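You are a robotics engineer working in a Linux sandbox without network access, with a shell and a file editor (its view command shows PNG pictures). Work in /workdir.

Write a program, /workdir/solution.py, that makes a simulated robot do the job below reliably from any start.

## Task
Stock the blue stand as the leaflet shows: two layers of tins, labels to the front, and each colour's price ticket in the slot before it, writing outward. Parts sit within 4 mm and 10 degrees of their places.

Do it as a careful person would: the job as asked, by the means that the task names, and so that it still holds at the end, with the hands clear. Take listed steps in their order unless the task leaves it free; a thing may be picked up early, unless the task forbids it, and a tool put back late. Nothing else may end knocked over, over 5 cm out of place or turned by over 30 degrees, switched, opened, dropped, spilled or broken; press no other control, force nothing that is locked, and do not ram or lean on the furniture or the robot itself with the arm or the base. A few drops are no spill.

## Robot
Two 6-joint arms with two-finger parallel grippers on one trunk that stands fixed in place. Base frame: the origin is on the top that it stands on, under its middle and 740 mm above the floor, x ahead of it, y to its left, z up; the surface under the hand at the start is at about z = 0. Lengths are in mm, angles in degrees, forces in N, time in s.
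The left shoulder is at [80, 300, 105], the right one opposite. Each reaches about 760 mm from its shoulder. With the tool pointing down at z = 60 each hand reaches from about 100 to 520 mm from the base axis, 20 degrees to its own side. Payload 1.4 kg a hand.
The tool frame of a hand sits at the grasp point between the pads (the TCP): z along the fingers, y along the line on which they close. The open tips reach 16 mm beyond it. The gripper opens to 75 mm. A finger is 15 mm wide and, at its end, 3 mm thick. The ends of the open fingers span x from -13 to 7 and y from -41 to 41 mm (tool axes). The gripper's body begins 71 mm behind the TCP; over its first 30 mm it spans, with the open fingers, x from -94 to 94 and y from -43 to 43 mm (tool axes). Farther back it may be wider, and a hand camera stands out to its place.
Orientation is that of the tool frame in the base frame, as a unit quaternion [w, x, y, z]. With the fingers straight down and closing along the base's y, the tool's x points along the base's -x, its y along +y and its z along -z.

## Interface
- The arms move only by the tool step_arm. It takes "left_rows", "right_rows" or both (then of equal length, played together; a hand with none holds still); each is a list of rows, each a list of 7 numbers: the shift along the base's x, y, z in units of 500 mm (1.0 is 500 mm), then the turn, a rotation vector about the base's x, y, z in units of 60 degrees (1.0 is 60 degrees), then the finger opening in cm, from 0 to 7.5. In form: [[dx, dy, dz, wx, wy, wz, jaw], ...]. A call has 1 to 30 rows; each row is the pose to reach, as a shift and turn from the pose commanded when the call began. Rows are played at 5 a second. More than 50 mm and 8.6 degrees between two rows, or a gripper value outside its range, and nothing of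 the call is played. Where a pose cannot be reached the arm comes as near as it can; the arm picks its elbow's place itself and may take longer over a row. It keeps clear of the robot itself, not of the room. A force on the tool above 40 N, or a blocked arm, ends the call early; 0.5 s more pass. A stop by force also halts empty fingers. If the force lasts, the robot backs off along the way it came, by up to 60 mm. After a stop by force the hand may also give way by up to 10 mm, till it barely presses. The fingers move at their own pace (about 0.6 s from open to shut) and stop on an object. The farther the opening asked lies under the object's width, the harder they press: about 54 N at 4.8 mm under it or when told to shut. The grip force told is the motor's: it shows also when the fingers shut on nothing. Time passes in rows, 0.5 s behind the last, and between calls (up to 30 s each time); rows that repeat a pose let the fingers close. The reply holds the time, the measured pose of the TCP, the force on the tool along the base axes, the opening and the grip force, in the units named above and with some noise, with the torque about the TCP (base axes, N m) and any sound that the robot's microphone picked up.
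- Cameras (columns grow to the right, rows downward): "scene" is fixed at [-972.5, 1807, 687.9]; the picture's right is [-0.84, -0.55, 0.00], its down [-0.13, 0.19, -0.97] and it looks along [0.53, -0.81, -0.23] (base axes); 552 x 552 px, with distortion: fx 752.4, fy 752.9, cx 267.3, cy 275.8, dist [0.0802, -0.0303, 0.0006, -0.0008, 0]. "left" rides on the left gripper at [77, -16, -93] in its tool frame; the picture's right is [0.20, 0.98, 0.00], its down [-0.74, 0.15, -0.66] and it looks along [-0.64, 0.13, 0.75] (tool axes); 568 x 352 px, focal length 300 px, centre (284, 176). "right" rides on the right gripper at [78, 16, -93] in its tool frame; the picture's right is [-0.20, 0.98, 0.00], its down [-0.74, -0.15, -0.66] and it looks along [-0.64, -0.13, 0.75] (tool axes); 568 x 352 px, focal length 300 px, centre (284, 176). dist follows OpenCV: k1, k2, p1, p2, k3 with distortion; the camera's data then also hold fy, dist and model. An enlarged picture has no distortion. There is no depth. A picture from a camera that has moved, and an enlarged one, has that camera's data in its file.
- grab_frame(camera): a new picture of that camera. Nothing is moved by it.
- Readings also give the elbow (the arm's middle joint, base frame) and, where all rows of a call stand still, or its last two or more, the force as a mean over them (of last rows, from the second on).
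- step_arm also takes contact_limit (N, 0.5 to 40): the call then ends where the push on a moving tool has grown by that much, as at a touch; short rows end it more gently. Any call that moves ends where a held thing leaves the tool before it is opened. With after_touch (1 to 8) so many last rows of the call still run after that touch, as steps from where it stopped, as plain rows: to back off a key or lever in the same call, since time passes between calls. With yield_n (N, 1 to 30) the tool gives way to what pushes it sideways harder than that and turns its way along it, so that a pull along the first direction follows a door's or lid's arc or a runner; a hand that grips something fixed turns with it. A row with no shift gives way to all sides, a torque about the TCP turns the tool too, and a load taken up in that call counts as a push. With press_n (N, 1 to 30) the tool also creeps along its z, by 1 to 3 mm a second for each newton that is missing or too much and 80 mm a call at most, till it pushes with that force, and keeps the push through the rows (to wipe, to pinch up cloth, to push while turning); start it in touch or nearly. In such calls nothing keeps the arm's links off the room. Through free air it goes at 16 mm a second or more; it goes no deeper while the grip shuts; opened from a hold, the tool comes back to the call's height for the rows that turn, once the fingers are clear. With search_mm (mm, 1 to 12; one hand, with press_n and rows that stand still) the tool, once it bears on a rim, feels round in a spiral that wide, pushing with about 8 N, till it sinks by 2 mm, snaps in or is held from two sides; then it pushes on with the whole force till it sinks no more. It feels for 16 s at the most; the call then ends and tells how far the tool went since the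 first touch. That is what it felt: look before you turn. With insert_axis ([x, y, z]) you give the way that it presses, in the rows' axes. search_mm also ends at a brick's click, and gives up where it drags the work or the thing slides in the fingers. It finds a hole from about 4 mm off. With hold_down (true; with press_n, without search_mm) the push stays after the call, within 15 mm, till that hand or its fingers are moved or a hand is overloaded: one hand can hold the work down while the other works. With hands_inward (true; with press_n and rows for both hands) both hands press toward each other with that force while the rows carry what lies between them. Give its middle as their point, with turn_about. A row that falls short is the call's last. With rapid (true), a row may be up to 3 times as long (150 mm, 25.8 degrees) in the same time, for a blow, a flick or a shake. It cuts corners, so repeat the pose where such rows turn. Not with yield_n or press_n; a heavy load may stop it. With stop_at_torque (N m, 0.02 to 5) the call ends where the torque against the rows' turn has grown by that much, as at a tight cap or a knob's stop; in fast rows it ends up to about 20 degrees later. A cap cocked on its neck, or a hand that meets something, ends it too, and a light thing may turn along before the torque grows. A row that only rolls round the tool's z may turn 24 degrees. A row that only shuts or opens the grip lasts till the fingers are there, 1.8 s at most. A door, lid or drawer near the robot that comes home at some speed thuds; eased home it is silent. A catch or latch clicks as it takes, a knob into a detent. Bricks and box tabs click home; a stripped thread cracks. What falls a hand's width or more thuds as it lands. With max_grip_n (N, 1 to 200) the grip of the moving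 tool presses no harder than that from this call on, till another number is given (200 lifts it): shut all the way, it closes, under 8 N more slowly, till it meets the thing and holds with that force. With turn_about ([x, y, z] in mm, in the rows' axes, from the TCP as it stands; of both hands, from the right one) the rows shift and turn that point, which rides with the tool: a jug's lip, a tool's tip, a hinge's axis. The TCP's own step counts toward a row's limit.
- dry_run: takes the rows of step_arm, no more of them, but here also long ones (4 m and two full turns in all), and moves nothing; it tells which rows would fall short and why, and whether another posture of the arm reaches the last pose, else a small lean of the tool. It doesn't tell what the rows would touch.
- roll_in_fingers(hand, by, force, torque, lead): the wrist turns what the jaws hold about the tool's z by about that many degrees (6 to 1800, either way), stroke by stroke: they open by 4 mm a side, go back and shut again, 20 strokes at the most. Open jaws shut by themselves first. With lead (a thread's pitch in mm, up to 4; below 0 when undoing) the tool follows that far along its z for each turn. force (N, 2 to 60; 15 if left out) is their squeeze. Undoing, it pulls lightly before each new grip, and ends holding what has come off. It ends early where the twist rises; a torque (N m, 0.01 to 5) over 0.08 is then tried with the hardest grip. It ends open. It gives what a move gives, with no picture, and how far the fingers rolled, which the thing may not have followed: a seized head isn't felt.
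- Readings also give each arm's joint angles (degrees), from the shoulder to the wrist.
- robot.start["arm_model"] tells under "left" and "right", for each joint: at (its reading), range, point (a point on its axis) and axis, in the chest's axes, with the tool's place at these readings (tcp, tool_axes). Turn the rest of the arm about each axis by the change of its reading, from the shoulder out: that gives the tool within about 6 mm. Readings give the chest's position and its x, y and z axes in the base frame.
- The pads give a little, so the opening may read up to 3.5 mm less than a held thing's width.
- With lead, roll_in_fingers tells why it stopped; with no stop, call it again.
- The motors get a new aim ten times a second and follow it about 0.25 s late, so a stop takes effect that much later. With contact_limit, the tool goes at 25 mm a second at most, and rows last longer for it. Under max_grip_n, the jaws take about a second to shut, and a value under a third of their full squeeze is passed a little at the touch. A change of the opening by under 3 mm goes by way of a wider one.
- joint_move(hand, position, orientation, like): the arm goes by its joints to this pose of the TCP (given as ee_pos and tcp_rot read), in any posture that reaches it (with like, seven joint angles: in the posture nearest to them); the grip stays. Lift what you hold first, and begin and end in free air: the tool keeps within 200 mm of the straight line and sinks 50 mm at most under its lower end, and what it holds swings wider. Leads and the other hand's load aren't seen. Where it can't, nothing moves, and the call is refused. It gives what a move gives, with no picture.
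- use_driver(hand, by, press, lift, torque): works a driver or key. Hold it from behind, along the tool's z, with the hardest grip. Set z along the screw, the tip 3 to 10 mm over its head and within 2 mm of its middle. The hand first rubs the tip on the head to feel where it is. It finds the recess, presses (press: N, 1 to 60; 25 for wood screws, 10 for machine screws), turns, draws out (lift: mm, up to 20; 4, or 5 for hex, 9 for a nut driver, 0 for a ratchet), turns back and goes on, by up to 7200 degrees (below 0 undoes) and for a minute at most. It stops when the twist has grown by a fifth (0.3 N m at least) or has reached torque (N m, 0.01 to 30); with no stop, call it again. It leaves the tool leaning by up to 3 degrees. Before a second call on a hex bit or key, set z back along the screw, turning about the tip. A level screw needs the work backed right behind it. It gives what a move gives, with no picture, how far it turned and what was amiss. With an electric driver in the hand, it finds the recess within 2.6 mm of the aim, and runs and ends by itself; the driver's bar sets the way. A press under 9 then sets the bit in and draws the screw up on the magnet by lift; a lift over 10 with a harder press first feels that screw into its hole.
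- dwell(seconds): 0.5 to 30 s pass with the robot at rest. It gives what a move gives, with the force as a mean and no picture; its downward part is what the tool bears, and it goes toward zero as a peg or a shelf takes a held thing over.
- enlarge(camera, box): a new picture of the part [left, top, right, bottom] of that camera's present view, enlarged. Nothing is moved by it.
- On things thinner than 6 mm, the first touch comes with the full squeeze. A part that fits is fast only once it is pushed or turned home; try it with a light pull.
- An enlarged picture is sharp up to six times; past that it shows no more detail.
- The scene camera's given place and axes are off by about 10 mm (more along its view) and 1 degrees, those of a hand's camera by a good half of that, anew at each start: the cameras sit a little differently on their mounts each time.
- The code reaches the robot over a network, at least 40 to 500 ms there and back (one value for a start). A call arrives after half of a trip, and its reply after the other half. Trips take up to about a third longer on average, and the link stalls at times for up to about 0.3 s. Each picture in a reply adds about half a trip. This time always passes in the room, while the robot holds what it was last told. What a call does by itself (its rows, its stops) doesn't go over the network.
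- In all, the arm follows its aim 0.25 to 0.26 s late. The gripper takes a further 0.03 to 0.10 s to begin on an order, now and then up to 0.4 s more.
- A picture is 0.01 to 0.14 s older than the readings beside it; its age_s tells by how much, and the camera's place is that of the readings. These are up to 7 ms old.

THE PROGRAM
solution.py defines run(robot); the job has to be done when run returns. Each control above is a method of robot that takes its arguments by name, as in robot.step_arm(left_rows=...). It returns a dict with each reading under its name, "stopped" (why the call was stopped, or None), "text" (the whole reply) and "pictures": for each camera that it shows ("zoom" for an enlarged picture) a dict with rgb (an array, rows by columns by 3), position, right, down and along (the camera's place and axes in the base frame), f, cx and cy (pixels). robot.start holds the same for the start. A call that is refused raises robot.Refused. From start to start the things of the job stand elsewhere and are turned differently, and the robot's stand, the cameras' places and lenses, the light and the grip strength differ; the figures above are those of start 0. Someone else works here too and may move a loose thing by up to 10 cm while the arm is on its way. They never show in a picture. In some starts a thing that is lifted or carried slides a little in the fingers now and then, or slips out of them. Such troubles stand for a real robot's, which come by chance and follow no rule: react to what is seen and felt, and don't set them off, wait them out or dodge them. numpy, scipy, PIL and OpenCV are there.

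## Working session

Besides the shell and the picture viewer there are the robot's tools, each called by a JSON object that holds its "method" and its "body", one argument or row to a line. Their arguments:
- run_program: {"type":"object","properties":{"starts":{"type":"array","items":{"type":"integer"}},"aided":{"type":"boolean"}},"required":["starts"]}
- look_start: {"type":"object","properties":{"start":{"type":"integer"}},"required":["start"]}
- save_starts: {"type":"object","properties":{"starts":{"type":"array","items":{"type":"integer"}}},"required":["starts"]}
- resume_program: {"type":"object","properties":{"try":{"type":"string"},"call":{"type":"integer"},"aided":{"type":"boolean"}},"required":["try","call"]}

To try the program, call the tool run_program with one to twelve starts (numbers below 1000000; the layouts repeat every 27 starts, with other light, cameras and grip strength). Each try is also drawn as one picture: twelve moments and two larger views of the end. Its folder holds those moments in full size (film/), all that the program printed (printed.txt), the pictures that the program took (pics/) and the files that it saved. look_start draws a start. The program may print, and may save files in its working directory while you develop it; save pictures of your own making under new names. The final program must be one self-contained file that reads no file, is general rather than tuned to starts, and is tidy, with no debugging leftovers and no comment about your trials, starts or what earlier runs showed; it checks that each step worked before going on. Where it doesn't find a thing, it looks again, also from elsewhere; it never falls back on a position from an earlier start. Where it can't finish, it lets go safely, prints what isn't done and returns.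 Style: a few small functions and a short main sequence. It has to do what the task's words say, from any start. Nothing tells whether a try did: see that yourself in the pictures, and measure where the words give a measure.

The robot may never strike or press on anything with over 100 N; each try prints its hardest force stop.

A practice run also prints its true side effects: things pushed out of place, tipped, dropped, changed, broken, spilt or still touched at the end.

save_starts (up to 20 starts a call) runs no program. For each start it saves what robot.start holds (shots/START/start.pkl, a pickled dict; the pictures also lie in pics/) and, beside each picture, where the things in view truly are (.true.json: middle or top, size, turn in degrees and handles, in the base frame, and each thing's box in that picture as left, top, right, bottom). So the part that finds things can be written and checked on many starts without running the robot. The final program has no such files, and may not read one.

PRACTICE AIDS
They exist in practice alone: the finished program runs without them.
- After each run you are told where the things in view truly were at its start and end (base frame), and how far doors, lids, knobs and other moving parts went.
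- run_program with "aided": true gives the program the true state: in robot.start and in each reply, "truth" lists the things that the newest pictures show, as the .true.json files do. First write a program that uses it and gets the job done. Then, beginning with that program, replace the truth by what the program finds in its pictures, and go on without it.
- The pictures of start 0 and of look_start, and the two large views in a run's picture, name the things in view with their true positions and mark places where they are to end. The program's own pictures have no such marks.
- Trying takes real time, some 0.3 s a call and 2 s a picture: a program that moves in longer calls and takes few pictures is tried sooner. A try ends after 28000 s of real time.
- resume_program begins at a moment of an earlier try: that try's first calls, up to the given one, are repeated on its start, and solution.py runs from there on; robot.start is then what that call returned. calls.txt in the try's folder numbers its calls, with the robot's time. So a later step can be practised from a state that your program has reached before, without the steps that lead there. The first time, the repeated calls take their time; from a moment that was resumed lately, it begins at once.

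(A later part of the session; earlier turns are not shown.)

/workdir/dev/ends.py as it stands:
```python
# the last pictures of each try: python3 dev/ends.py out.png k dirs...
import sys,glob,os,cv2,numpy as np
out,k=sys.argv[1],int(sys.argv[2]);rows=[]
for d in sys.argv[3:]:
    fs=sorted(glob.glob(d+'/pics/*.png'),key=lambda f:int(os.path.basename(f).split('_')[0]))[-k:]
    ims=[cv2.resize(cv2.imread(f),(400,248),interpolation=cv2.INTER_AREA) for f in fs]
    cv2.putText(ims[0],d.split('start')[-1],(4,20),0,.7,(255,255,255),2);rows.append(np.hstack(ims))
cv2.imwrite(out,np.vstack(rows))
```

View /workdir/runs/030_start403/film.png

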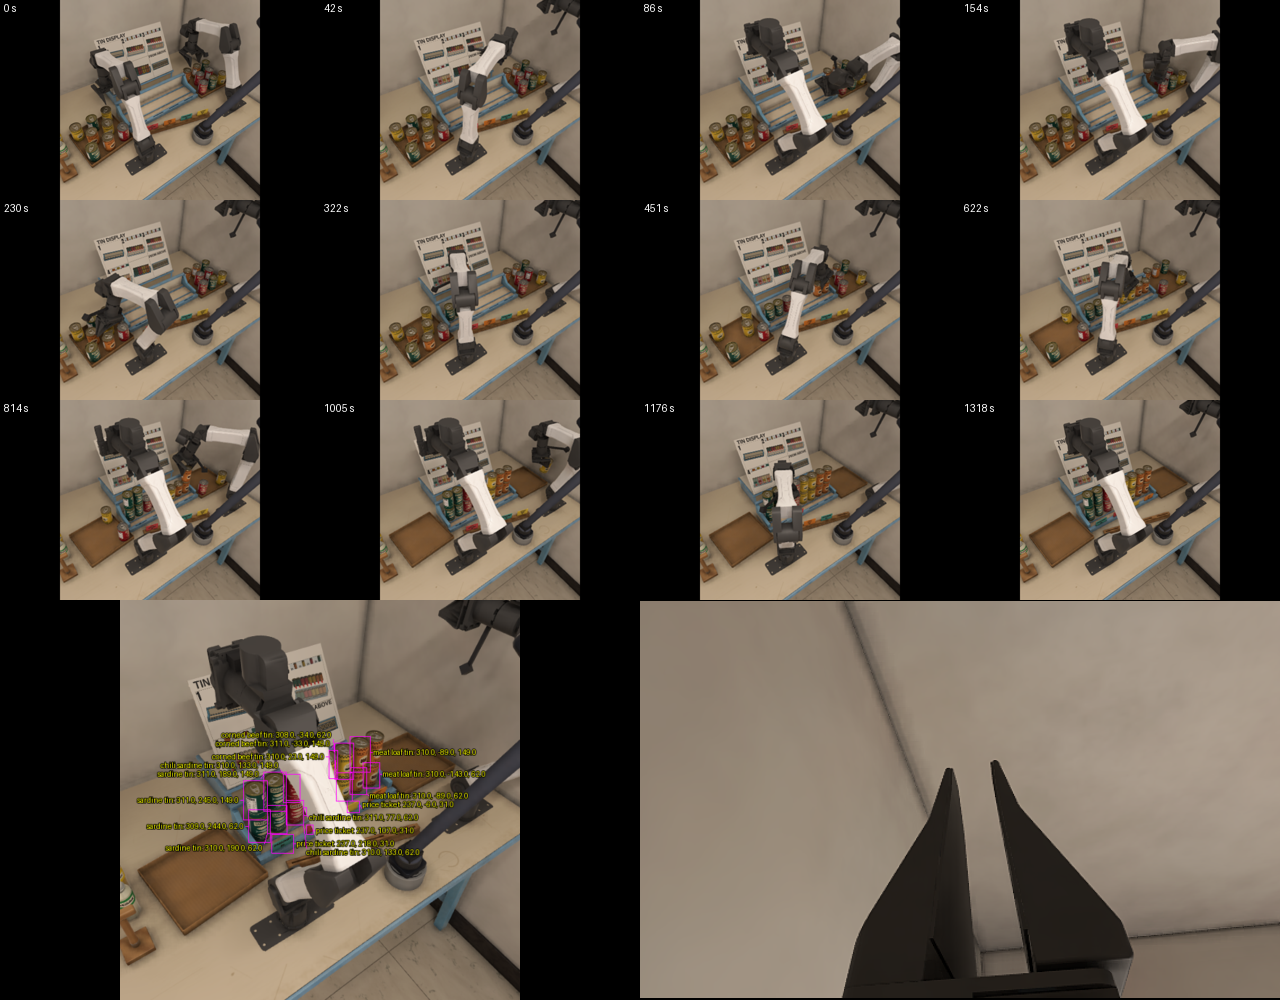

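```bash
cd /workdir; cat src/c_things.py
```

```text
# ---------------------------------------------------------------- tins and tickets (the front of each faces its -x)

COLOURS = 'green', 'red', 'yellow', 'orange'  # from left to right, as on the leaflet
TIN_HALF, TIN_RADIUS, LABEL_RADIUS, LABEL_HALF, TRAY = 43.75, 26.5, 26.2, 40.1, 4
LEVELS = np.array([TRAY, FLOOR, FLOOR + 2 * TIN_HALF]) + TIN_HALF  # of a tin's middle: tray, first and second layer
AROUND = np.arange(0, 360, 5) * DEG
TABLE_TOP = grid(np.arange(-250, 331, 58), np.arange(-480, 481, 60), [40], [.15])  # places to look at, with their weights
PULL_TURNS, PULL_Z = np.array([-1.2, -.6, 0, .6]), 41.5  # of each kind's ring pull against its label
PULL_SIDE = [(13.7, 2), (12.4, 6), (9.3, 8.6), (4.4, 9.1), (-3, 8.7), (-10.5, 7.3), (-19.5, 3.9), (-21.4, 0)]
PULL = outline(np.array([(x, s * y, PULL_Z) for s in (1, -1) for x, y in PULL_SIDE[::s]]), 3)


def kinds(rgb, palette):
    """For each colour the kind that it belongs to, or -1. A palette has hues, their widths, least saturations and values."""
    hue, saturation, value = cv2.cvtColor(rgb.reshape(1, -1, 3), cv2.COLOR_RGB2HSV)[0].T
    off = abs((hue[:, None] - palette[0] + 180) % 360 - 180)
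    _, width, pale, dark = np.array(palette)[:, off.argmin(1)]
    return np.where((off.min(1) < width) & (saturation > pale) & (value > dark), off.argmin(1), -1).reshape(rgb.shape[:-1])


def wall(azimuth, z, radius=LABEL_RADIUS):
    azimuth, z = np.broadcast_arrays(azimuth, z)
    return np.stack([-radius * np.cos(azimuth), -radius * np.sin(azimuth), z], -1)


def ring(azimuths, z, radius=LABEL_RADIUS):
    return np.c_[wall(azimuths, z, radius), wall(azimuths + np.pi / 2, 0, 1)]


def seam(azimuth, zs):
    return np.c_[wall(azimuth, zs), np.tile([0, 0, 1], (len(zs), 1))]


def field(*corners):
    """The outline of a pale field on a label, from corners given by the way round the tin and the height."""
    round_, z, _, onward, up, _ = outline(np.c_[corners, np.zeros(len(corners))], 2.5).T
    azimuths = round_ / LABEL_RADIUS
    return np.c_[wall(azimuths, z), wall(azimuths + np.pi / 2, up, onward)]


def oblong(left, right, low, high):
    return field((left, high), (right, high), (right, low), (left, low))


TABLE, BARCODE, TITLE = (-70.7, -40, -18, 32), (41.9, 70, -18, 4.2), (-25.6, 25.6, 19.7, 34.7)
DISC = field(*np.c_[np.sin(AROUND[::2]), np.cos(AROUND[::2])] * 15.8 - (0, 4))
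FIELDS = [np.vstack([oblong(*TABLE), oblong(*BARCODE), front]) for front in (oblong(*TITLE), DISC)]  # for two kinds each
PALE = [TABLE, BARCODE, TITLE, (-18, 18, -15, 15)], [TABLE, BARCODE, (-14, 14, -18, 10)]


def facing(points, eye):
    """The cosine at which points on a tin's wall are seen."""
    return ((eye - points) * points * [1, 1, 0]).sum(-1) / norm(eye - points) / LABEL_RADIUS


def on_stand(T):
    return (abs(T[..., 0, 3] + 12) < 73) & (abs(T[..., 1, 3]) < WALL_Y)


def yaw(T):
    return np.arctan2(T[1, 0], T[0, 0])


def grips(tilts, azimuths, ahead, up):
    """Tool poses in a thing's frame, by tilt and azimuth, with the TCP that far from the middle."""
    return turn(2, azimuths) @ (shift(ahead, 0, up) @ grip(0, np.array(tilts) * DEG))[:, None]


def blockers(picture, things, but=None):
    """What may hide something in the picture, in the camera's frame."""
    near = [t for t in things if t is not but and norm(t.pose[:3, 3] - picture.camera[:3, 3]) < 600]
    return picture.hand + placed(inv(picture.camera), [solid for thing in near for solid in thing.solids()])


class Thing:
    """A tin or a ticket, as it is or as it shall be."""
    fallen = False

    def __init__(self, kind, T):
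        self.kind, self.pose, self.tries = kind, T, 0

    def __str__(self):
        return '%s %s at y %d, z %d' % (COLOURS[self.kind], self.NAME, *self.pose[1:3, 3])

    def solids(self):
        return placed(self.pose, [self.SOLID])

    def like(self, other):
        return self.NAME == other.NAME and self.kind == other.kind

    def same(self, other):
        return self.near(other.pose, 15 if self.NAME == other.NAME and self.kind != other.kind else 40)

    def near(self, T, mm, degrees=180):
        off = to_vector(inv(T) @ self.pose)
        return norm(off[:2]) < mm and abs(off[2]) < max(mm, 4) and norm(off[3:]) <= degrees * DEG

    def sits(self, goal):
        """Whether it is at the goal; the more tries that has cost, the more of the tolerance may be used."""
        return self.like(goal) and self.near(goal.pose, *np.multiply(self.TOLERANCE, min(.62 + .03 * goal.tries, .92)))

    def fit(self, picture, prior, covariance, blockers, least=25):
        """Find the pose near the prior one. Gives the share of its edges that show, or 0 if it isn't there."""
        def edges_at(M):
            edges = self.edges(picture, M)
            return edges[picture.unhidden(apply(M, edges[:, :3]), blockers, 2)]
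        M = inv(picture.camera) @ prior
        if len(edges_at(M)) < least:
            return 0
        M, _, good = refine(picture, seek(picture, M, edges_at, covariance), edges_at, M, covariance, (4, 3, 2))
        if good.sum() > least and good.mean() > .5:
            self.pose = picture.camera @ M
            return good.mean()
        return 0


class Tin(Thing):
    SOLID = hull([wall(AROUND[::6], z, 27.5) for z in (-TIN_HALF, TIN_HALF)])
    SKIN, FOOT = wall(*grid(AROUND[::9], np.linspace(-1, 1, 5) * TIN_HALF).T, 27.5), shift(z=-TIN_HALF)
    GRIPS = grips([-50, -30, -15, 0, 10, 20, 28, 36, 50], AROUND[::2], 0, TIN_HALF - 22)
    GRIP_COSTS = np.c_[[8, 2.5, 1.2, .6, .2, 0, .4, 1.2, 8]]
    NAME, COUNT, TURNS, WIDTH, OPENING, TOLERANCE = 'tin', 4, 36, 53, 75, (4, 10)
    PALETTE = [120, 2, 46, 27], [65, 30, 12, 30], [.12, .55, .62, .62], [10, 25, 45, 50]
    TINTS = np.array([(-1, .5, 0), (1, -.6, -.4), (.4, .6, -1), (1, -.5, -.5)])
    RESTING, HELD = spread(3, 3, 1, .5, .5, 4), spread(2, 2, 3, 2, 2, 3)  # how far off it may be
    AREA = np.vstack([grid(np.arange(-170, 200, 40), np.outer([1, -1], np.arange(270, 490, 40)).ravel(), [91], [1]), TABLE_TOP])
    SLANT = 0, 0, .55

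    def at_rest(self):
        """The nearest pose in which it stands as usual."""
        x, y, z = self.pose[:3, 3]
        return shift(x, y, LEVELS[1 + (z > 100)] if on_stand(self.pose) else LEVELS[0]) @ turn(2, yaw(self.pose))

    def way_out(self, T, solids):
        """Shifts that lead from resting at T into free air: on the stand forward first, and off a lone neighbour."""
        if not on_stand(T) or T[2, 2] < .99:
            return np.array([(0, 0, 6), (0, 0, 35), (0, 0, 70), (0, 0, 105)])
        left, right = distance(solids, T[:3, 3] + [(0, 38, -30), (0, -38, -30)]) < 0
        aside = 10 * (int(right) - int(left))
        if T[2, 3] < 100:
            return np.array([(0, 0, 6), (-22, aside, 9), (-22, aside, 55), (-22, aside, 102)])
        return np.array([(0, 0, 5), (-22, aside, 9), (-48, aside, 14), (-72, aside, 25)])

    def edges(self, picture, M):
        eye, tint = inv(M)[:3, 3], self.TINTS[self.kind]
        rims = [ring(AROUND, s * (TIN_HALF - .55), TIN_RADIUS) for s in (1, -1)]
        plain = [rim[(facing(rim[:, :3], eye) < 0) == (s * eye[2] > TIN_HALF)] for rim, s in zip(rims, (1, -1))]
        if norm(eye[:2]) > .3 * norm(eye):
            middle, half = np.arctan2(-eye[1], -eye[0]), np.arccos(LABEL_RADIUS / norm(eye[:2]))
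            plain += [seam(middle + s * half, np.arange(-38, 39, 3)) for s in (1, -1)]
        label = tinted(np.vstack([ring(AROUND, -LABEL_HALF), ring(AROUND, LABEL_HALF) * [1, 1, 1, -1, -1, -1],
                                  FIELDS[self.kind // 2]]), tint)
        pull = (PULL.reshape(-1, 3) @ turn(2, PULL_TURNS[self.kind])[:3, :3].T).reshape(-1, 6)
        over_rim = pull[:, :3] + (eye - pull[:, :3]) * (TIN_HALF - PULL_Z) / max(eye[2] - PULL_Z, .1)
        return np.vstack([tinted(np.vstack(plain), 0), label[facing(label[:, :3], eye) > .25],
                          tinted(pull[norm(over_rim[:, :2]) < 24], (0, .3, .7))])

    def gripped(self, hold):
        """The pads bring the tin to their middle."""
        return hold @ shift(y=inv(hold)[1, 3])

    def read(self, picture, blockers):
        """The tin that stands here: its kind from the label's colour, its turn from the ring pull. None if unclear."""
        M = inv(picture.camera) @ self.pose
        points = wall(*grid(AROUND, np.arange(0, 39, 4)).T)
        points = apply(M, points[facing(points, inv(M)[:3, 3]) > .25])
        points = points[picture.unhidden(points, blockers, 2)]
        if len(points) < 30 or picture.unhidden(apply(M, PULL[:, :3]), blockers).mean() < .85:
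            return None
        votes = np.bincount(kinds(sample(picture.rgb, picture.pixels(points)), self.PALETTE) + 1, minlength=5)[1:]
        match = match_pull(picture, M)
        if votes.max() < max(.15 * len(points), .75 * votes.sum()) or match.max() < .35:
            return None
        T = self.pose @ turn(2, AROUND[match.argmax()] - PULL_TURNS[votes.argmax()])
        upright, leaning = Tin(votes.argmax(), T), Tin(votes.argmax(), T)
        share = upright.fit(picture, T, spread(2, 2, 2, .4, .4, 3), blockers)
        if share < .75 and leaning.fit(picture, T, spread(6, 6, 2, 6, 6, 4), blockers, 80) > max(share + .15, .72):
            return leaning.classed()
        return upright if share else None

    def classed(self):
        """This tin as one that stands as usual, or else as a fallen one."""
        return (Tin if self.near(Tin.at_rest(self), 8, 3.5) else FallenTin)(self.kind, self.pose)


class FallenTin(Tin):
    """A tin in any other posture. It may also be gripped across its side, so lightly that the tips stay above a tray's rim."""
    TILTS = np.outer([1, -1], [50, 62, 76, 90, 104, 118, 130]).ravel()
    GRIPS = np.vstack([Tin.GRIPS, grips(TILTS, AROUND[::2], -9 * np.sign(TILTS), (90 - abs(TILTS)) * .55)])
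    GRIP_COSTS = np.vstack([Tin.GRIP_COSTS, np.c_[9 + abs(abs(TILTS) - 90) / 40]])
    fallen, OPENING, RESTING = True, 65, spread(4, 4, 4, 4, 4, 6)

    def at_rest(self):
        return self.pose


def find_lids(picture, z):
    """Where round lids show at this height: a ring filter on the picture's plan view."""
    camera, ahead = picture.camera[:3, 3], picture.camera[:3, 2]
    if camera[2] < z + 40:
        return []
    corner = camera[:2] + ahead[:2] * min((camera[2] - z) / max(-ahead[2], .1), 250) - 240
    points = apply(inv(picture.camera), grid(corner[0] + np.arange(480), corner[1] + np.arange(480), [z])).reshape(480, 480, 3)
    coarse = points[2::4, 2::4]
    shown = np.kron(picture.unhidden(coarse, picture.hand) & (norm(coarse) < min(2.4 * (camera[2] - z), 450)), np.ones((4, 4)))
    down, right = np.gradient(cv2.GaussianBlur(np.log(sample(picture.rgb, picture.pixels(points)) + 25), (0, 0), .7), axis=(0, 1))
    grain = ((down + 1j * right) ** 2).sum(-1)
    offsets = np.arange(-29, 30)[:, None] + 1j * np.arange(-29, 30)
    hoop = np.clip(2.2 - abs(abs(offsets) - 26), 0, 1)
    cover = fftconvolve(shown, hoop, 'same') / hoop.sum()
    score = fftconvolve(grain / (abs(grain) + .004) * shown, hoop * np.exp(-2j * np.angle(offsets)), 'same').real
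    score *= (cover > .7) / np.maximum(cover, .7) / hoop.sum()
    return [shift(*(corner + at), z - TIN_HALF) for at in np.argwhere((score == maximum_filter(score, 41)) & (score > .4))]


def detail(image):
    return cv2.GaussianBlur(image, (0, 0), 1) - cv2.GaussianBlur(image, (0, 0), 5)


def match_pull(picture, M):
    """How well the lid matches a ring pull turned by each of the angles AROUND."""
    drawn = np.zeros((91, 91), np.float32)
    cv2.fillPoly(drawn, [np.rint(45 + 2 * PULL[:, 1::-1]).astype(np.int32)], 1)
    cv2.circle(drawn, (45, 54), 13, 0, -1)
    cv2.circle(drawn, (45, 21), 6, 0, -1)
    span = np.arange(-26.5, 27, .5)
    lid = sample(picture.rgb[..., 2], picture.pixels(apply(M, grid(span, span, [PULL_Z]))).reshape(len(span), len(span), 2))
    lid, drawn = np.tanh(8 * detail(np.log(lid + 20))), detail(drawn)
    turned = [cv2.warpAffine(drawn, cv2.getRotationMatrix2D((45, 45), angle / DEG, 1), (91, 91)) for angle in AROUND]
    return np.array([cv2.matchTemplate(lid, one, cv2.TM_CCORR).max() for one in turned]) / abs(drawn).sum()


FRONT = wall(*grid(np.arange(-60, 61, 10) * DEG, np.linspace(-38, 38, 20)).T)  # of a label, and points just beside it
BESIDE = np.vstack([grid([-3], [-29, 29], np.linspace(-36, 36, 9)), wall(*grid(np.arange(-60, 61, 15) * DEG, [-43, 43]).T)])
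FLIPS = turn(0, np.array([[0], [np.pi]])) @ turn(2, AROUND)


def label_weights(kind):
    """For each of the FLIPS, weights for the label's colour at FRONT and BESIDE."""
    x, y, z = np.moveaxis(apply(inv(FLIPS), FRONT), -1, 0)
    round_ = np.arctan2(-y, -x) * LABEL_RADIUS
    pale = np.any([(left < round_) & (round_ < right) & (low < z) & (z < high) for left, right, low, high in PALE[kind // 2]], 0)
    return np.dstack([(1 - 1.8 * pale) / len(FRONT), np.full(pale.shape[:2] + (len(BESIDE),), -.7 / len(BESIDE))])


def height(axes):
    """Of a tin's middle above its lowest point."""
    return TIN_RADIUS * norm(axes[..., :2]) + TIN_HALF * abs(axes[..., 2])


def tumbled(picture, pixels):
    """Random poses of a tin that covers these pixels, with its front to the camera."""
    eye, rays, count = picture.camera[:3, 3], picture.rays(pixels) @ picture.camera[:3, :3].T, len(pixels)
    axes = RNG.normal(size=(count, 3)) * np.c_[np.ones((count, 2)), RNG.choice([0, 0, 1, 10], count)]
    axes /= norm(axes)[:, None]
    z = RNG.choice([TRAY, TRAY, FLOOR, 100], count) + height(axes)
    middles = np.c_[eye[:2] + rays[:, :2] * ((z + 15 - eye[2]) / rays[:, 2].clip(max=-.01))[:, None] + RNG.normal(0, 17, (count, 2)), z]
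    sides = np.cross(axes, middles - eye)
    sides /= norm(sides)[:, None]
    return pose(np.stack([np.cross(sides, axes), sides, axes], -1), middles)[(norm(middles - eye) < 400) & (abs(middles[:, 1]) < 530)]


def depth_map(picture, things):
    """How far away the hand, the displays and the things are at each pixel."""
    cells = grid(*(np.arange(1.5, n, 4) for n in picture.size)).reshape(*picture.size // 4, 2)
    depths = first_hit(blockers(picture, things) + placed(inv(picture.camera), DISPLAYS), picture.rays(cells))
    return np.float32(np.kron(depths.T.clip(max=FAR), np.ones((4, 4))))


def find_fallen_tin(picture, kind, things):
    """A tin in any posture, where its colour shows and nothing known accounts for that; and whether it is beyond doubt."""
    coloured, depths = kinds(cv2.GaussianBlur(picture.rgb, (0, 0), 1), Tin.PALETTE) == kind, depth_map(picture, things)
    evidence = np.float32((coloured - .3) * (depth_map(picture, [t for t in things if t.kind == kind]) == FAR))
    pixels, weights = np.argwhere(cv2.blur(evidence, (5, 5)) > .5)[:, ::-1], label_weights(kind)
    poses = tumbled(picture, RNG.choice(pixels, 8000) * 1.) if len(pixels) > 100 else []
    if not len(poses):
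        return None, False

    def cover(T, blur, weights):
        points, eye = apply(inv(picture.camera) @ T, np.vstack([FRONT, BESIDE])), (inv(T) @ picture.camera)[:, :3, 3]
        at, sunk = picture.pixels(points), np.where(on_stand(T), FLOOR, 2) + height(T[:, :3, 2]) - T[:, 2, 3]
        shown = picture.inside(at) & (sample(depths, at) > points[..., 2])
        match = weights @ (sample(cv2.GaussianBlur(evidence, (0, 0), blur), at) * shown).T
        return match * np.sqrt(-eye[:, 0].clip(max=0) / norm(eye)) - .02 * sunk.clip(0)

    first, options = poses[cover(poses, 3, np.vstack(weights[:, ::3])).max(0).argmax()], []
    for flips, pattern in zip(FLIPS, weights):
        T = first @ from_vector(search(lambda moves, blur, _: cover(first @ from_vector(moves), blur, pattern).max(0),
                                       spread(12, 8, 10, 14, 14, 3), np.geomspace(4, 1.2, 9), 200))
        match = cover(T[None], 1.2, pattern)
        tin = FallenTin(kind, T @ flips[match.argmax()])
        options.append((tin.fit(picture, tin.pose, tin.RESTING, blockers(picture, things), 90), match.max(), tin))
    share, match, tin = max(options, key=lambda option: (option[0] + .1) * option[1])
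    return (tin.classed(), share > .72) if match > .22 else (None, False)


class Ticket(Thing):
    CORNERS = prism([(-1.5, -23), (1.5, -23), (1.5, 23), (-1.5, 23)], -33, 33)
    SOLID, EDGES = hull(CORNERS), wires(CORNERS, 1.2)
    SKIN, FOOT = grid([0], [-33, 0, 33], [-23, 0, 23]), shift(z=-23)
    TILTS = np.r_[-40:0:10, 0:50:5]
    GRIPS = np.vstack(shift(y=np.array([0, -23, 23])[:, None, None]) @ grips(TILTS, np.array([-90, 90]) * DEG, 0, 15) @ shift(z=-10))
    GRIP_COSTS = np.add.outer([0, 1, 1], ((TILTS - 10) / 22) ** 2).reshape(-1, 1)
    NAME, COUNT, TURNS, WIDTH, OPENING, TOLERANCE = 'ticket', 1, 1, 3, 15, (8, 22)  # in its slot, it is free to lean
    PALETTE = [172, -2, 48, 29], [20, 14, 10, 9], [.25, .45, .55, .62], [35, 45, 60, 90]
    TINTS = np.array([(-.75, 1.1, -.35), (1, -.6, -.4), (.4, .6, -1), (1, -.5, -.5)])
    RESTING, HELD = spread(2.5, 3, 1, 1, 4, 2), spread(1, 2, 2, 3, 1, 1)
    AREA = np.vstack([grid(np.arange(-230, -80, 35), np.arange(-210, 211, 35), [45], [1]), TABLE_TOP * [1, 1, 1, .3]])
    SLANT = .4, 0, .45
    LEVEL = 29

    def at_rest(self):
        """Upright, but for a lean that keeps the hand off the tins or off the arms' feet."""
        x, y, _ = apply(self.pose, [(0, 0, -15)])[0]
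        lean = np.interp(x, [-150, -135, -85, -80], [5, 0, 0, -5]) * DEG
        return shift(x, y, self.LEVEL - 15 + 2 * (x > -80)) @ turn(1, lean) @ turn(2, yaw(self.pose)) @ shift(z=15)

    def way_out(self, T, solids):
        across = np.clip(-100 - T[0, 3], -25, 45)
        return np.array([(5 * T[0, 2], 0, 17), (5 * T[0, 2], 0, 21), (.3 * across, 0, 60), (across, 0, 105)])

    def edges(self, picture, M):
        edges = self.EDGES[apply(picture.camera @ M, self.EDGES[:, :3])[:, 2] > RAIL_TOP + 3]
        return silhouette(picture, M, [self.SOLID], edges, self.TINTS[self.kind])

    def gripped(self, hold):
        """The pads lay the ticket flat between them."""
        across = np.sign(hold[0, 1]) * np.eye(3)[0]
        down = hold[:3, 2] * [0, 1, 1] / norm(hold[1:3, 2])
        return pose(np.c_[np.cross(across, down), across, down], hold[:3, 3] * [0, 1, 1])

    def read(self, picture, blockers):
        """This ticket, fitted and with its written face as its front. None if unclear."""
        if not self.fit(picture, self.pose, spread(6, 6, .7, .5, 1.5, 25), blockers, 50):
            return None
        M = inv(picture.camera) @ self.pose
        eye, face = inv(M)[:3, 3], apply(M, grid([0], np.arange(-26, 27), np.arange(-2, 18)))
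        colours = sample(picture.rgb, picture.pixels(face))
        ink = np.log(colours.sum(1) + 20).std()
        if (abs(eye[0]) < .3 * norm(eye) or not picture.unhidden(face, blockers, 3).all() or .11 < ink < .16
                or (kinds(colours, self.PALETTE) == self.kind).mean() < .4):
            return None
        return Ticket(self.kind, self.pose @ turn(2, np.pi * ((eye[0] > 0) == (ink > .14))))


def find_tickets(picture):
    """A ticket for each patch of a ticket's colour, not yet checked."""
    colours, found = kinds(cv2.GaussianBlur(picture.rgb, (0, 0), 1), Ticket.PALETTE), []
    for kind in range(4):
        mask = cv2.morphologyEx(np.uint8(colours == kind), cv2.MORPH_OPEN, np.ones((3, 3)))
        _, _, sizes, middles = cv2.connectedComponentsWithStats(cv2.morphologyEx(mask, cv2.MORPH_CLOSE, np.ones((5, 5))))
        for area, ray in zip(sizes[1:, 4], picture.rays(middles[1:]) @ picture.camera[:3, :3].T):
            depth = (picture.camera[2, 3] - Ticket.LEVEL - 8) / max(-ray[2], .01)
            x, y, _ = picture.camera[:3, 3] + depth * ray
            if -330 < x < SLOT_X + 15 and abs(y) < 310 and depth < 380 and 200 < area * (depth / picture.f) ** 2 < 4000:
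                found.append(Ticket(kind, shift(x, y, Ticket.LEVEL)))
    return found
```

```bash
cd /workdir; ls runs/030_start403/pics/*.png | sed 's/.*\///' | tr '\n' ' '; echo; python3 dev/ends.py dev/a.png 4 runs/030_start403; head -30 runs/030_start403/calls.txt
```

```text
000_left.png 000_right.png 000_scene.png 010_left.png 012_left.png 015_left.png 019_left.png 021_left.png 024_left.png 028_left.png 030_left.png 034_left.png 040_right.png 045_right.png 049_right.png 052_right.png 054_right.png 057_right.png 061_right.png 063_right.png 067_right.png 071_right.png 074_right.png 076_right.png 079_right.png 081_right.png 084_right.png 086_right.png 088_right.png 092_right.png 094_right.png 098_right.png 101_right.png 105_left.png 108_left.png 115_right.png 120_right.png 122_right.png 125_right.png 130_right.png 135_left.png 139_left.png 141_left.png 143_left.png 151_left.png 153_left.png 159_left.png 161_left.png 164_left.png 170_left.png 172_left.png 176_left.png 179_left.png 181_left.png 190_left.png 194_right.png 198_right.png 200_right.png 202_right.png 210_right.png 213_left.png 220_left.png 222_left.png 224_left.png 229_left.png 231_left.png 236_left.png 238_left.png 241_left.png 253_left.png 256_right.png 260_right.png 263_right.png 266_right.png 273_right.png 276_left.png 282_left.png 285_left.png 287_left.png 292_left.png 295_left.png 301_left.png 304_left.png 306_left.png 314_left.png 317_left.png 321_left.png 323_left.png 325_left.png 335_left.png 338_left.png 344_left.png 346_left.png 348_left.png 356_left.png 359_right.png 362_right.png 367_left.png 369_left.png 371_left.png 375_left.png 377_left.png 379_left.png 384_left.png 387_left.png 391_left.png 393_left.png 395_left.png 404_left.png 407_right.png 412_right.png 414_right.png 416_right.png 423_right.png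 426_left.png 430_left.png 433_left.png 435_left.png 444_left.png 447_right.png 452_right.png 454_right.png 456_right.png 462_right.png 465_left.png 469_left.png 471_left.png 473_left.png 478_left.png 483_right.png 488_right.png 490_right.png 492_right.png 497_right.png 499_right.png 503_right.png 505_right.png 507_right.png 519_right.png 522_left.png 527_left.png 530_left.png 532_left.png 542_left.png 545_left.png 549_left.png 552_left.png 554_left.png 559_left.png 562_right.png 568_right.png 571_right.png 573_right.png 580_right.png 582_right.png 586_right.png 589_right.png 592_right.png 604_right.png 607_right.png 610_right.png 613_left.png 615_left.png 619_left.png 624_left.png 626_left.png 628_left.png 634_left.png 636_left.png 640_left.png 643_left.png 645_left.png 651_left.png 654_left.png 659_left.png 661_left.png 665_left.png 671_left.png 675_right.png 680_right.png 682_right.png 684_right.png 690_right.png 693_left.png 699_left.png 701_left.png 703_left.png 709_left.png 712_right.png 714_right.png 716_right.png 718_right.png 721_left.png 723_left.png 726_left.png 730_left.png 
1 2.8 s step_arm
2 5.9 s step_arm
3 8.5 s step_arm
4 11.5 s step_arm
5 12.7 s step_arm
6 18.6 s step_arm
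7 18.7 s grab_frame
8 20.8 s step_arm
9 20.9 s grab_frame
10 24.9 s step_arm
11 25.0 s grab_frame
12 29.2 s step_arm
13 33.2 s step_arm
14 33.3 s grab_frame
15 37.5 s step_arm
16 37.5 s grab_frame
17 41.8 s step_arm
18 41.9 s grab_frame
19 46.2 s step_arm
20 50.4 s step_arm
21 50.4 s grab_frame
22 53.6 s step_arm
23 53.6 s grab_frame
24 58.7 s step_arm
25 63.3 s step_arm
26 63.4 s grab_frame
27 64.8 s step_arm
28 71.2 s step_arm
29 76.2 s step_arm
30 76.2 s grab_frame
```

```bash
cd /workdir; cat src/b_vision.py; cat src/d_arm.py
```

```text
# ---------------------------------------------------------------- solids (convex, as rows of planes)

def box(low, high):
    return grid(*zip(low, high))


def prism(profile, *ys):
    """The corners at both ends of a profile in x and z."""
    return np.array([[(x, y, z) for x, z in profile] for y in ys], float)


def hull(points):
    return np.unique(ConvexHull(np.reshape(points, (-1, 3))).equations.round(7), axis=0)


def block(low, high):
    return hull(box(low, high))


def placed(T, solids):
    return [solid @ inv(T) for solid in solids]


def distance(solids, points):
    """From each point to the nearest solid; a little short near corners."""
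    flat = np.c_[points.reshape(-1, 3), np.ones(points.size // 3)].astype(np.float32)
    solids = [s.astype(np.float32) for s in solids]
    parts = [np.min([(s @ part.T).max(0) for s in solids], 0) for part in np.array_split(flat, len(flat) // 8000 + 1)]
    return np.concatenate(parts).reshape(points.shape[:-1])


def first_hit(solids, rays):
    """How far rays from the origin get, in multiples of their length."""
    nearest = np.full(rays.size // 3, np.inf)
    for s in solids:
        slope = s[:, :3] @ rays.reshape(-1, 3).T + 1e-12
        t = -s[:, 3:] / slope
        enter, leave = np.where(slope < 0, t, 0).max(0), np.where(slope > 0, t, np.inf).min(0)
        nearest = np.where(enter < leave, np.minimum(enter, nearest), nearest)
    return nearest.reshape(rays.shape[:-1])


def segment(a, b, step):
    """Points along a line and the direction at each, as rows of six."""
    n = int(norm(b - a) / step) + (norm(b - a) > 2)
    return np.array([np.r_[a + (b - a) * (k + .5) / n, (b - a) / norm(b - a)] for k in range(n)]).reshape(-1, 6)


def outline(corners, step):
    return np.vstack([segment(a, b, step) for a, b in zip(corners, np.roll(corners, -1, 0))])


def wires(ends, step):
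    """All edges of a prism."""
    return np.vstack([outline(end, step) for end in ends] + [segment(a, b, 1.3 * step) for a, b in zip(*ends)])


def tinted(edges, colour):
    """Edges with the colour weights of the step expected across them (zeros: any step)."""
    return np.c_[edges, np.broadcast_to(colour, (len(edges), 3))]


# ---------------------------------------------------------------- fitting models to pictures

def camera_pose(data):
    return pose(Rotation.from_matrix(np.transpose([data['right'], data['down'], data['along']])).as_matrix(), data['position'])


class Picture:
    """A hand camera's picture, white-balanced on the grey hand. M always is a model's pose in this camera's frame."""

    def __init__(self, data, camera, hand):
        rgb, self.camera, self.hand = np.array(data['rgb'], np.float32), camera, hand
        self.f, self.centre, self.size = data['f'], np.array([data['cx'], data['cy']]) - .5, np.array(rgb.shape[1::-1])
        spots = grid(*(np.arange(4, n, 8) for n in self.size))
        rgb /= np.median(sample(rgb, spots[np.isfinite(first_hit(hand, self.rays(spots)))]), 0) + 3
        self.rgb = rgb * 170 / np.percentile(rgb[::4, ::4].mean(-1), 90)

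    def pixels(self, points):
        return points[..., :2] / np.maximum(points[..., 2:], 1) * self.f + self.centre

    def rays(self, pixels):
        return np.concatenate([(pixels - self.centre) / self.f, np.ones_like(pixels[..., :1])], -1)

    def inside(self, pixels, rim=2):
        return ((pixels >= rim) & (pixels <= self.size - 1 - rim)).all(-1)

    def across(self, M, edges):
        """Where a model's edge points show, and the unit normals there."""
        at = self.pixels(apply(M, edges[:, :3]))
        along = self.pixels(apply(M, edges[:, :3] + .5 * edges[:, 3:6])) - at
        return at, along[:, ::-1] * [1, -1] / (norm(along)[:, None] + 1e-9)

    def unhidden(self, points, solids, rim=0):
        """Which points (camera frame) show, with that many pixels to spare."""
        at = self.pixels(points)
        shown = self.inside(at) & (points[..., 2] > 20)
        around = at[shown] + rim * np.array([[[1, 0]], [[-1, 0]], [[0, 1]], [[0, -1]]])[:4 if rim else 1]
        shown[shown] = (first_hit(solids, self.rays(around)) > points[shown][:, 2]).all(0)
        return shown


def sample(image, pixels):
    flat = pixels.reshape(-1, pixels.shape[-2], 2).astype(np.float32)
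    values = cv2.remap(image, flat, None, cv2.INTER_LINEAR, borderMode=cv2.BORDER_REPLICATE)
    return values.reshape(pixels.shape[:-1] + image.shape[2:])


def spread(*deviations):
    """Covariance of a pose from its deviations: three in mm, three in degrees."""
    return np.diag((np.array(deviations) * np.repeat([1, DEG], 3)) ** 2)


def blur_for(picture, M, covariance, points):
    """By how many pixels the points in view may be off."""
    probes = apply(M @ from_vector(RNG.multivariate_normal(np.zeros(6), covariance, 30)), points)
    seen = picture.inside(picture.pixels(probes.mean(0))) & (probes[..., 2].min(0) > 20)
    return np.median(norm(picture.pixels(probes).std(0))[seen]) if seen.any() else 0


def search(score, covariance, blurs, count):
    """Cross-entropy search, from coarse to fine, for the move with the best score(moves, blur, mean)."""
    mean, scatter, weight = np.zeros(6), covariance, np.linalg.inv(covariance)
    for k, blur in enumerate(blurs):
        moves = RNG.multivariate_normal(mean, scatter, count if k else 5 * count)
        scores = score(moves, blur, mean) - .003 * (moves @ weight * moves).sum(1)
        best = moves[np.argsort(-scores)[:25]]
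        mean, scatter = best.mean(0), 1.3 * np.cov(best.T) + .03 * scatter
    return mean


def strength(steps, weights):
    return np.where(weights.any(-1), (steps * weights).sum(-1), .6 * norm(steps))


def seek(picture, M, edges_at, covariance):
    """Bring a model's edges near to the steps in the picture."""
    def score(moves, blur, mean):
        edges = edges_at(M @ from_vector(mean))[::2]
        if len(edges) < 5:
            return np.zeros(len(moves))
        normal = picture.across(M @ from_vector(mean), edges)[1] * blur
        at, image = picture.pixels(apply(M @ from_vector(moves), edges[:, :3])), cv2.GaussianBlur(picture.rgb, (0, 0), blur)
        return np.tanh(strength(sample(image, at + normal) - sample(image, at - normal), edges[:, 6:]) / 30).mean(-1)
    doubt = blur_for(picture, M, covariance, edges_at(M)[:, :3])
    return M @ from_vector(search(score, covariance, np.geomspace(np.clip(doubt / 2, 1.5, 7), 1.2, 7), 250))


def find_edges(picture, M, edges, reach):
    """Look along each edge's normal for its step."""
    at, normal = picture.across(M, edges)
    steps = np.arange(-reach - 3, reach + 3.1, .5)
    line = at[:, None] + steps[:, None] * normal[:, None]
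    colours = sum(sample(picture.rgb, line + k * normal[:, None, ::-1] * [1, -1]) for k in (-.8, 0, .8)) / 3
    height = strength(2 * gaussian_filter1d(colours, 1.4, axis=1, order=1), edges[:, None, 6:])
    peak = (height > np.roll(height, 1, 1)) & (height >= np.roll(height, -1, 1)) & (height > 3)
    peak &= picture.inside(line, 1) & (abs(steps) <= reach)
    row, k = np.arange(len(at)), (peak * np.minimum(height, 20) * (1 - .5 * abs(steps) / reach)).argmax(1)
    a, b, c = (height[row, k + i] for i in (-1, 0, 1))
    offset = steps[k] + .25 * (a - c) / np.minimum(a - 2 * b + c, -1e-6)
    return peak[row, k], at + normal * offset[:, None], normal


def refine(picture, M, edges_at, prior, covariance, reaches):
    """Fit M to a model's edges. Gives the pose, what the picture tells of it, and which edges fit."""
    weight = np.linalg.inv(covariance)
    for reach in reaches:
        edges = edges_at(M)
        if len(edges) < 10:
            return M, np.zeros((6, 6)), np.zeros(1, bool)
        found, target, normal = find_edges(picture, M, edges, reach)
        for _ in range(3):
            points = apply(M, edges[:, :3])
            error = ((target - picture.pixels(points)) * normal).sum(1)
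            push = np.c_[normal, -(normal * points[:, :2]).sum(1) / points[:, 2]] * picture.f / points[:, 2:] @ M[:3, :3]
            J = np.c_[push, np.cross(edges[:, :3], push)]
            trust = found / (1 + (4 * error / reach) ** 2)
            information = J.T * trust @ J
            gradient = J.T @ (trust * error) - weight @ to_vector(inv(prior) @ M)
            M = M @ from_vector(np.linalg.solve(information + weight, gradient))
    return M, information, found & (abs(error) < .6 + .15 * picture.f / points[:, 2])


def silhouette(picture, M, solids, edges, colour):
    """Those edges that bound the solids in the picture, with the step expected there."""
    at, normal = picture.across(M, edges)
    hits = first_hit(placed(M, solids), picture.rays(at + np.array([1.5, -1.5, .1, -.1])[:, None, None] * normal))
    depth, clear = apply(M, edges[:, :3])[:, 2], np.isinf(hits)
    keep = (clear[0] != clear[1]) & (clear[2] | clear[3]) & (abs(hits[:2].min(0) - depth) < .06 * depth)
    return tinted(edges, np.outer(np.where(clear[0], -1, 1), colour))[keep]


# ---------------------------------------------------------------- the stand: its frame is the world's
# The origin lies on the table under the middle of the row, x points to the back and y to the left.

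FLOOR, RAIL_TOP, SLOT_X, WALL_Y, PITCH = 18, 21, -72.5, 224.3, 55.5
SLOT_YS = PITCH * np.array([3, 1, -1, -3])
BLUE, DARK = np.array([-1, 0, 1]), -np.ones(3) / 3
SIDE_WALL = ([(-59.6, 19), (-59.6, 41.2), (20.3, 49.4), (63, 49.4), (63, 19)],
             [(20.3, 49.4), (50.4, 84), (63, 84), (63, 49.4)])
BLUE_PARTS = [  # the ticket rail, two guide strips, the cap of the back, the side walls
    prism([(-80.8, 0), (-80.8, RAIL_TOP), (-63, RAIL_TOP), (-63, 20)], -240, 240),
    prism([(-37.8, 18.8), (-37.8, 22.4), (-33, 22.4), (-30.8, 19.5)], -WALL_Y, WALL_Y),
    prism([(38.2, 19), (38.2, 22.2), (33, 22.2), (30, 18.2)], -WALL_Y, WALL_Y),
    prism([(61, 85.9), (59.9, 87), (59.9, 97), (60.6, 97.8), (73.5, 97.8), (74.5, 97), (74.5, 86.5)], -239, 239),
] + [prism(profile, s * WALL_Y, s * 239.8) for profile in SIDE_WALL for s in (1, -1)]
BLUE_SOLIDS = [hull(part) for part in BLUE_PARTS]
BLUE_EDGES = np.vstack([wires(part, 6) for part in BLUE_PARTS])
SLOT = np.array([(-2.5, -34.25, 0), (2.5, -34.25, 0), (2.5, 34.25, 0), (-2.5, 34.25, 0)]) + (SLOT_X, 0, RAIL_TOP)
SLOT_EDGES = tinted(np.vstack([segment(SLOT[i - 1], SLOT[i], 2 if i % 2 else 10) + (0, y, 0, 0, 0, 0)
                               for y in SLOT_YS for i in range(4)]), DARK)
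DISPLAYS = [hull(prism([(115, 0), (115, 95), (270, 355), (410, 355), (410, 0)], -225, 225)),  # the leaflet's easel,
            block((-180, 528, 0), (FAR, FAR, 150)), block((125, 590, 0), (FAR, FAR, 380))]  # the next stand and its leaflet
STAND_PATCHES = np.vstack(  # points with a weight for being blue
    [np.c_[grid([x], np.linspace(-215, 215, 15), [z]), [w] * 15] for x, z, w in (
        (-78, 20, 2), (-66, 20, 1), (-50, 18, -2), (-35, 21, 1), (-18, 18, -1), (18, 18, -1), (35, 21, 1),
        (50, 18, -1), (68, 98, 2), (-95, 0, -2))]
    + [np.c_[grid(np.linspace(-55, 15, 6), [y, -y], [z]), [w] * 12] for y, z, w in (
        (234, 44, 4), (200, 18, -2), (265, 30, -2))])


def stand_edges(picture, M, blockers):
    slots = SLOT_EDGES[picture.unhidden(apply(M, SLOT_EDGES[:, :3] + [0, 0, 1]), placed(M, BLUE_SOLIDS[3:]))]
    edges = BLUE_EDGES[picture.inside(picture.pixels(apply(M, BLUE_EDGES[:, :3])))]
    edges = np.vstack([silhouette(picture, M, BLUE_SOLIDS, edges, BLUE), slots])
    return edges[picture.unhidden(apply(M, edges[:, :3]), blockers, 4)]


def fit_stand(picture, covariance, blockers):
    """The stand's pose, from a camera pose that is about as far off as the covariance says."""
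    M = prior = inv(picture.camera)
    doubt = blur_for(picture, M, covariance, STAND_PATCHES[:, :3])
    if doubt > 6:
        blueness = picture.rgb @ BLUE / (picture.rgb.sum(-1) + 60)
        blue = np.clip((blueness - np.percentile(blueness, 30) - .09) * 25, 0, 1).astype(np.float32)

        def score(moves, blur, mean):
            at = picture.pixels(apply(prior @ from_vector(moves), STAND_PATCHES[:, :3]))
            return sample(cv2.GaussianBlur(blue, (0, 0), blur), at) * picture.inside(at) @ STAND_PATCHES[:, 3] / 100
        M = M @ from_vector(search(score, covariance, np.geomspace(min(doubt / 3, 9), 1.2, 10), 800))
    return refine(picture, M, lambda M: stand_edges(picture, M, blockers), prior, covariance, (8, 5, 3, 2, 2))


# ---------------------------------------------------------------- an arm: its calibration, its shape and its moves

class Trouble(Exception):
    pass


# What is calibrated: the arm's base in the world (6), joint offsets (6), the camera's seat (6),
# how the joints give under the hand's weight (6), and a tin's weight as a share of the hand's (1).
USUAL = np.r_[np.zeros(18), np.array([0, 1.7, 1.3, 2.3, 5.7, 2]) * DEG / 1000, .25]
DOUBT = np.r_[40, 80, 1.5, np.array([.5, .6, 4, .1, .8, .8, 3, 3, 3]) * DEG, 6, 6, 6, np.full(3, .6 * DEG),
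              np.array([.1, 1.5, 1.5, 3, 3, 3]) * DEG / 1000, .15]
WOBBLE = spread(.7, .7, .7, .2, .2, .2)  # of the camera, about its calibrated pose
PLAY = np.array([.13, .25, .16, .23, .31, .15]) * DEG  # by which friction keeps each joint behind its aim
SAG = np.array([0, 1.2, 1.45, 7.7, 7, 9]) * DEG / 1000  # of each joint per mm of a tin's lever
PARKED = np.array([0, -35, 67, 58, 0, 0]) * DEG

FINGER = [(x, r, z, r) for z, r, xs in (
    (13, 2.5, (-6, 4)), (7, 2.5, (-10,)), (1, 3, (-14, 5.5)), (-5, 3, (-18.5,)), (-12, 4, (-22.5, 6)), (-20, 5, (-27,)),
    (-30, 6, (-33, -14, 5)), (-46, 8, (-44, -20, 4)), (-57, 8, (-84, -64)), (-68, 11, (-78, -50, -22, 5))) for x in xs]
HAND = [(x, y, -78, 12) for x in (-84, -44, -5) for y in (-30, 30)] + [
    (-44, 0, -105, 31), (-44, 0, -138, 31), (-44, 0, -170, 32), (-81, 0, -98, 17), (85, -18, -103, 19), (35, -9, -120, 10)]
FOREARM = np.array([(0, 0, 0, 55), (0, 0, 85, 45), (0, 0, 170, 45)])
JOINT_BOX = np.array([(0, 0, 0, 50), (-67, -12, 52, 30), (-67, 12, 52, 30)]
                     + [(x, y, z, 14) for x in (-54, -81) for y, z in ((-16, 76), (-9, 87), (0, 90), (9, 87), (16, 76))])


def levers(frames, point):
    """The lever of a weight at this point of the tool about each joint."""
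    at = apply(frames[-1], [point])[..., 0, :]
    return np.stack([(np.cross(at - F[..., :3, 3], [0, 0, -1]) * F[..., :3, axis]).sum(-1)
                     for F, (_, axis) in zip(frames, CHAIN)], -1)


def wobble(M):
    """The camera's wobble as a covariance of the pose M of what it sees."""
    carry = to_vector(inv(M) @ from_vector(np.eye(6) * 1e-5) @ M).T * 1e5
    return carry @ WOBBLE @ carry.T


class Arm:
    """Angles and poses are the true ones, in the world's frame, unless they are called readings or aims."""

    def __init__(self, robot, name):
        self.robot, self.name, self.side = robot, name, 1 if name == 'left' else -1
        self.nominal = shift(60, 300 * self.side, 105)
        self.held, self.hold, self.origin = None, None, None  # the thing, the tool's pose in its frame, where it stood
        self.lost, self.jaw, self.opening, self.way_out = None, 75, 75, []
        self.setbacks = np.zeros((0, 6))  # angles at which work has failed
        self.sights, self.params, self.covariance, self.touch_up = [], USUAL, np.eye(len(USUAL)), np.eye(4)
        self.read(robot.start)
        self.aim = self.reading
        self.seat = inv(links(self.nominal, self.reading)[-1]) @ camera_pose(robot.start['pictures'][name])
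        self.develop(robot.start['pictures'][name])

    def read(self, reply):
        w, *axis = reply[self.name + '_tcp_rot']
        self.reading = joints(self.nominal, pose(Rotation.from_quat(axis + [w]).as_matrix(), reply[self.name + '_ee_pos']))
        self.gap = reply[self.name + '_finger_gap']

    @property
    def load(self):
        return float(isinstance(self.held, Tin))

    @property
    def carried(self):
        return apply(inv(self.hold), self.held.SKIN) if self.held else np.zeros((0, 3))

    @property
    def base(self):
        return self.touch_up @ self.base_for(self.params)

    @property
    def mount(self):
        return self.seat @ from_vector(self.params[12:18])

    @property
    def angles(self):
        return self.reading + self.error(self.reading + self.params[6:12], self.load, self.params)

    @property
    def tool(self):
        return links(self.base, self.angles)[-1]

    @property
    def parked(self):
        return abs(self.angles - PARKED).max() < 8 * DEG

    def base_for(self, params):
        return from_vector(params[..., :6]) @ shift(-305, 50) @ self.nominal

    def error(self, angles, load, params):
        """How far the joints truly are beyond their readings."""
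        frames = links(self.nominal, angles)
        weight = levers(frames, (-44, 0, -110)) + params[..., 24:] * load * levers(frames, (0, 0, 20))
        return params[..., 6:12] + params[..., 18:24] * weight

    def misfit(self, readings, loads, Ms):
        """How the stand's expected poses differ from the seen ones, and the derivatives by the parameters."""
        params = self.params + np.vstack([0 * DOUBT, np.diag(DOUBT) * 1e-4])[:, None]
        angles = readings + self.error(readings + params[..., 6:12], loads, params)
        cameras = links(self.base_for(params), angles)[-1] @ self.seat @ from_vector(params[..., 12:18])
        off = to_vector(inv(cameras @ Ms))
        return off[0], (off[1:] - off[0]).transpose(1, 2, 0) * 1e4

    def calibrate(self):
        readings, loads, Ms, weights = map(np.array, zip(*self.sights))
        for _ in range(3 if len(Ms) < 20 else 1):
            off, J = self.misfit(readings, loads, Ms)
            trust = weights / (1 + off[:, None] @ weights @ off[..., None] / 20)
            self.covariance = np.linalg.inv(np.eye(len(USUAL)) + (J.transpose(0, 2, 1) @ trust @ J).sum(0))
            slope = (self.params - USUAL) / DOUBT + (off[:, None] @ trust @ J).sum(0)[0]
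            self.params = self.params - self.covariance @ slope * DOUBT

    def develop(self, data):
        self.picture = Picture(data, self.tool @ self.mount, placed(inv(self.mount), self.hand_solids()))
        return self.picture

    def snap(self, things):
        """A picture. Where it shows the stand, that improves the calibration and sets the arm right hereabouts."""
        self.touch_up = np.eye(4)
        picture = self.develop(self.robot.grab_frame(camera=self.name)['pictures'][self.name])
        M = inv(picture.camera)
        J = self.misfit(self.reading[None], self.load, M)[1][0]
        doubt = J @ self.covariance @ J.T + wobble(M)
        M, information, good = fit_stand(picture, doubt, blockers(picture, things))
        if good.sum() > 40 and good.mean() > .55:
            weight = np.linalg.inv(4 * np.linalg.inv(information + 1e-3 * np.linalg.inv(doubt)) + wobble(M))
            self.sights.append((self.reading, [self.load], M, weight))
            self.calibrate()
            self.touch_up = inv(self.tool @ self.mount @ M)
            picture.camera = inv(M)
        return picture

    def hand_solids(self):
        finger = np.vstack([box((-11, 0, 15), (5, 3, 16)), box((-80, 0, -80), (10, 20, -64))]) + [0, self.gap / 2, 0]
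        return [hull(finger), hull(finger * [1, -1, 1]), block((-90, -60, -105), (0, 60, -72))]

    def spheres(self, angles, gap, carried=np.zeros((0, 3))):
        """Middles and radii of spheres that cover the arm from the elbow on, with what it carries."""
        frames, finger = links(self.base, angles), np.array(FINGER) + [0, gap / 2, 0, 0]
        hand = np.vstack([finger, finger * [1, -1, 1, 1], np.array(HAND) * [1, self.side, 1, 1]])
        parts = (frames[2], FOREARM), (frames[3], JOINT_BOX), (frames[-1], hand)
        middles = [apply(F, part[:, :3]) for F, part in parts] + [apply(frames[-1], carried)]
        return np.concatenate(middles, -2), np.r_[FOREARM[:, 3], JOINT_BOX[:, 3], hand[:, 3], np.zeros(carried.shape[-2])]

    def margin(self, angles):
        return np.minimum(margin(angles), margin(angles - self.params[6:12]))

    def leeway(self, angles, gap):
        """How much nearer the robot, which goes by its readings, would let the hand come to the upper arm."""
        readings = angles - self.params[6:12]
        middles, radii = self.spheres(readings, gap)
        points = apply(inv(links(self.base, readings)[1]), middles) - (8, 0, 3)
        return (norm(points - points.clip(0) * [0, 0, 1]) - radii - 47)[..., len(FOREARM) + len(JOINT_BOX):].min(-1)

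    def reach(self, T, pivot=None):
        """Angles for tool poses. Those out of reach lean outward about the pivot as little as will do."""
        pivot = (T[..., :3, 3] if pivot is None else pivot)[..., None, :]
        frame = pose(np.eye(3), pivot) @ turn(2, yaw(self.base) + joints(self.base, T)[..., :1])
        angles = joints(self.base, frame @ turn(1, -np.arange(0, 43, 3) * DEG) @ inv(frame) @ T[..., None, :, :])
        first = np.minimum(self.margin(angles), 2.5).argmax(-1)
        return np.take_along_axis(angles, first[..., None, None], -2)[..., 0, :]

    def play(self, aims, **options):
        start, T = links(self.nominal, self.aim)[-1], links(self.nominal, aims)[-1]
        rows = np.c_[(T - start)[:, :3, 3] / 500, to_vector(T @ inv(start))[:, 3:] / (60 * DEG), [self.jaw / 10] * len(T)]
        try:
            reply = self.robot.step_arm(**{self.name + '_rows': rows.tolist()}, **options)
        except self.robot.Refused as refusal:
            raise Trouble(refusal)
        self.read(reply)
        self.aim = self.reading if reply['stopped'] else aims[-1]
        if self.held and ('left the tool' in (reply['stopped'] or '') or self.gap < self.held.WIDTH / 3):
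            self.lost, self.held = (self.held, np.array([self.held.pose[:2, 3], self.tool[:2, 3]])), None
            raise Trouble('it slipped out of the fingers')
        if self.held:
            self.held.pose = self.tool @ inv(self.hold)
        if reply['stopped']:
            raise Trouble(reply['stopped'])

    def follow(self, path, pace=28, touching=False):
        """Go through these angles, easing in and out and leading each joint by its play and its sag."""
        path = np.vstack([self.angles, path])
        path = np.vstack([np.linspace(a, b, 8, endpoint=False) for a, b in zip(path, path[1:])] + [path[-1]])
        tools = links(self.base, path)[-1]
        steps = to_vector(inv(tools[:-1]) @ tools[1:])
        arc = np.r_[0, np.cumsum(np.maximum(norm(steps[:, :3]), 330 * norm(steps[:, 3:])) + 1e-9)]
        calls = int(arc[-1] / pace / 28) + 1
        share = np.linspace(0, 1, int(arc[-1] / pace / calls) + 3)
        for call in range(calls):
            along = arc[-1] * (call + share ** 2 * (3 - 2 * share)) / calls
            angles = np.transpose([np.interp(along, arc, column) for column in path.T])
            lead = PLAY * np.tanh(np.diff(angles, axis=0) / (.004 * DEG))
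            load = self.load * (1 - touching * along[1:, None] / arc[-1])
            lead -= SAG * load * levers(links(self.nominal, angles[1:]), (0, 0, 20))
            self.play(angles[1:] - self.error(angles[1:], self.load, self.params) + lead)
            if not touching:
                self.aim = self.reading + lead[-1] + np.clip((self.aim - self.reading - lead[-1]) / 2, -.1 * DEG, .1 * DEG)
            if norm((self.tool - links(self.base, angles[-1])[-1])[:3, 3]) > 40:
                raise Trouble('the arm is held back')

    def move(self, T, pace, touching=False):
        self.follow(joints(self.base, T), pace, touching)

    def settle(self, T, within):
        """Bring the TCP this near to a place that it has been sent to."""
        for _ in range(3):
            miss = norm((self.tool - T)[:3, 3])
            if miss > 8:
                raise Trouble('something is in the way')
            if miss > within:
                self.move(T, 4)

    def withdraw(self):
        """Follow the way out from the last place of work, from the present height on."""
        higher = [angles for angles in self.way_out if links(self.base, angles)[-1][2, 3] > self.tool[2, 3] + 2]
        if higher:
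            self.follow(higher, 13)
        self.way_out = []

    def shun(self, angles):
        self.setbacks = np.vstack([self.setbacks, angles])

    def set_jaw(self, opening):
        if opening != self.jaw:
            self.jaw = opening
            self.play(self.aim[None])
```

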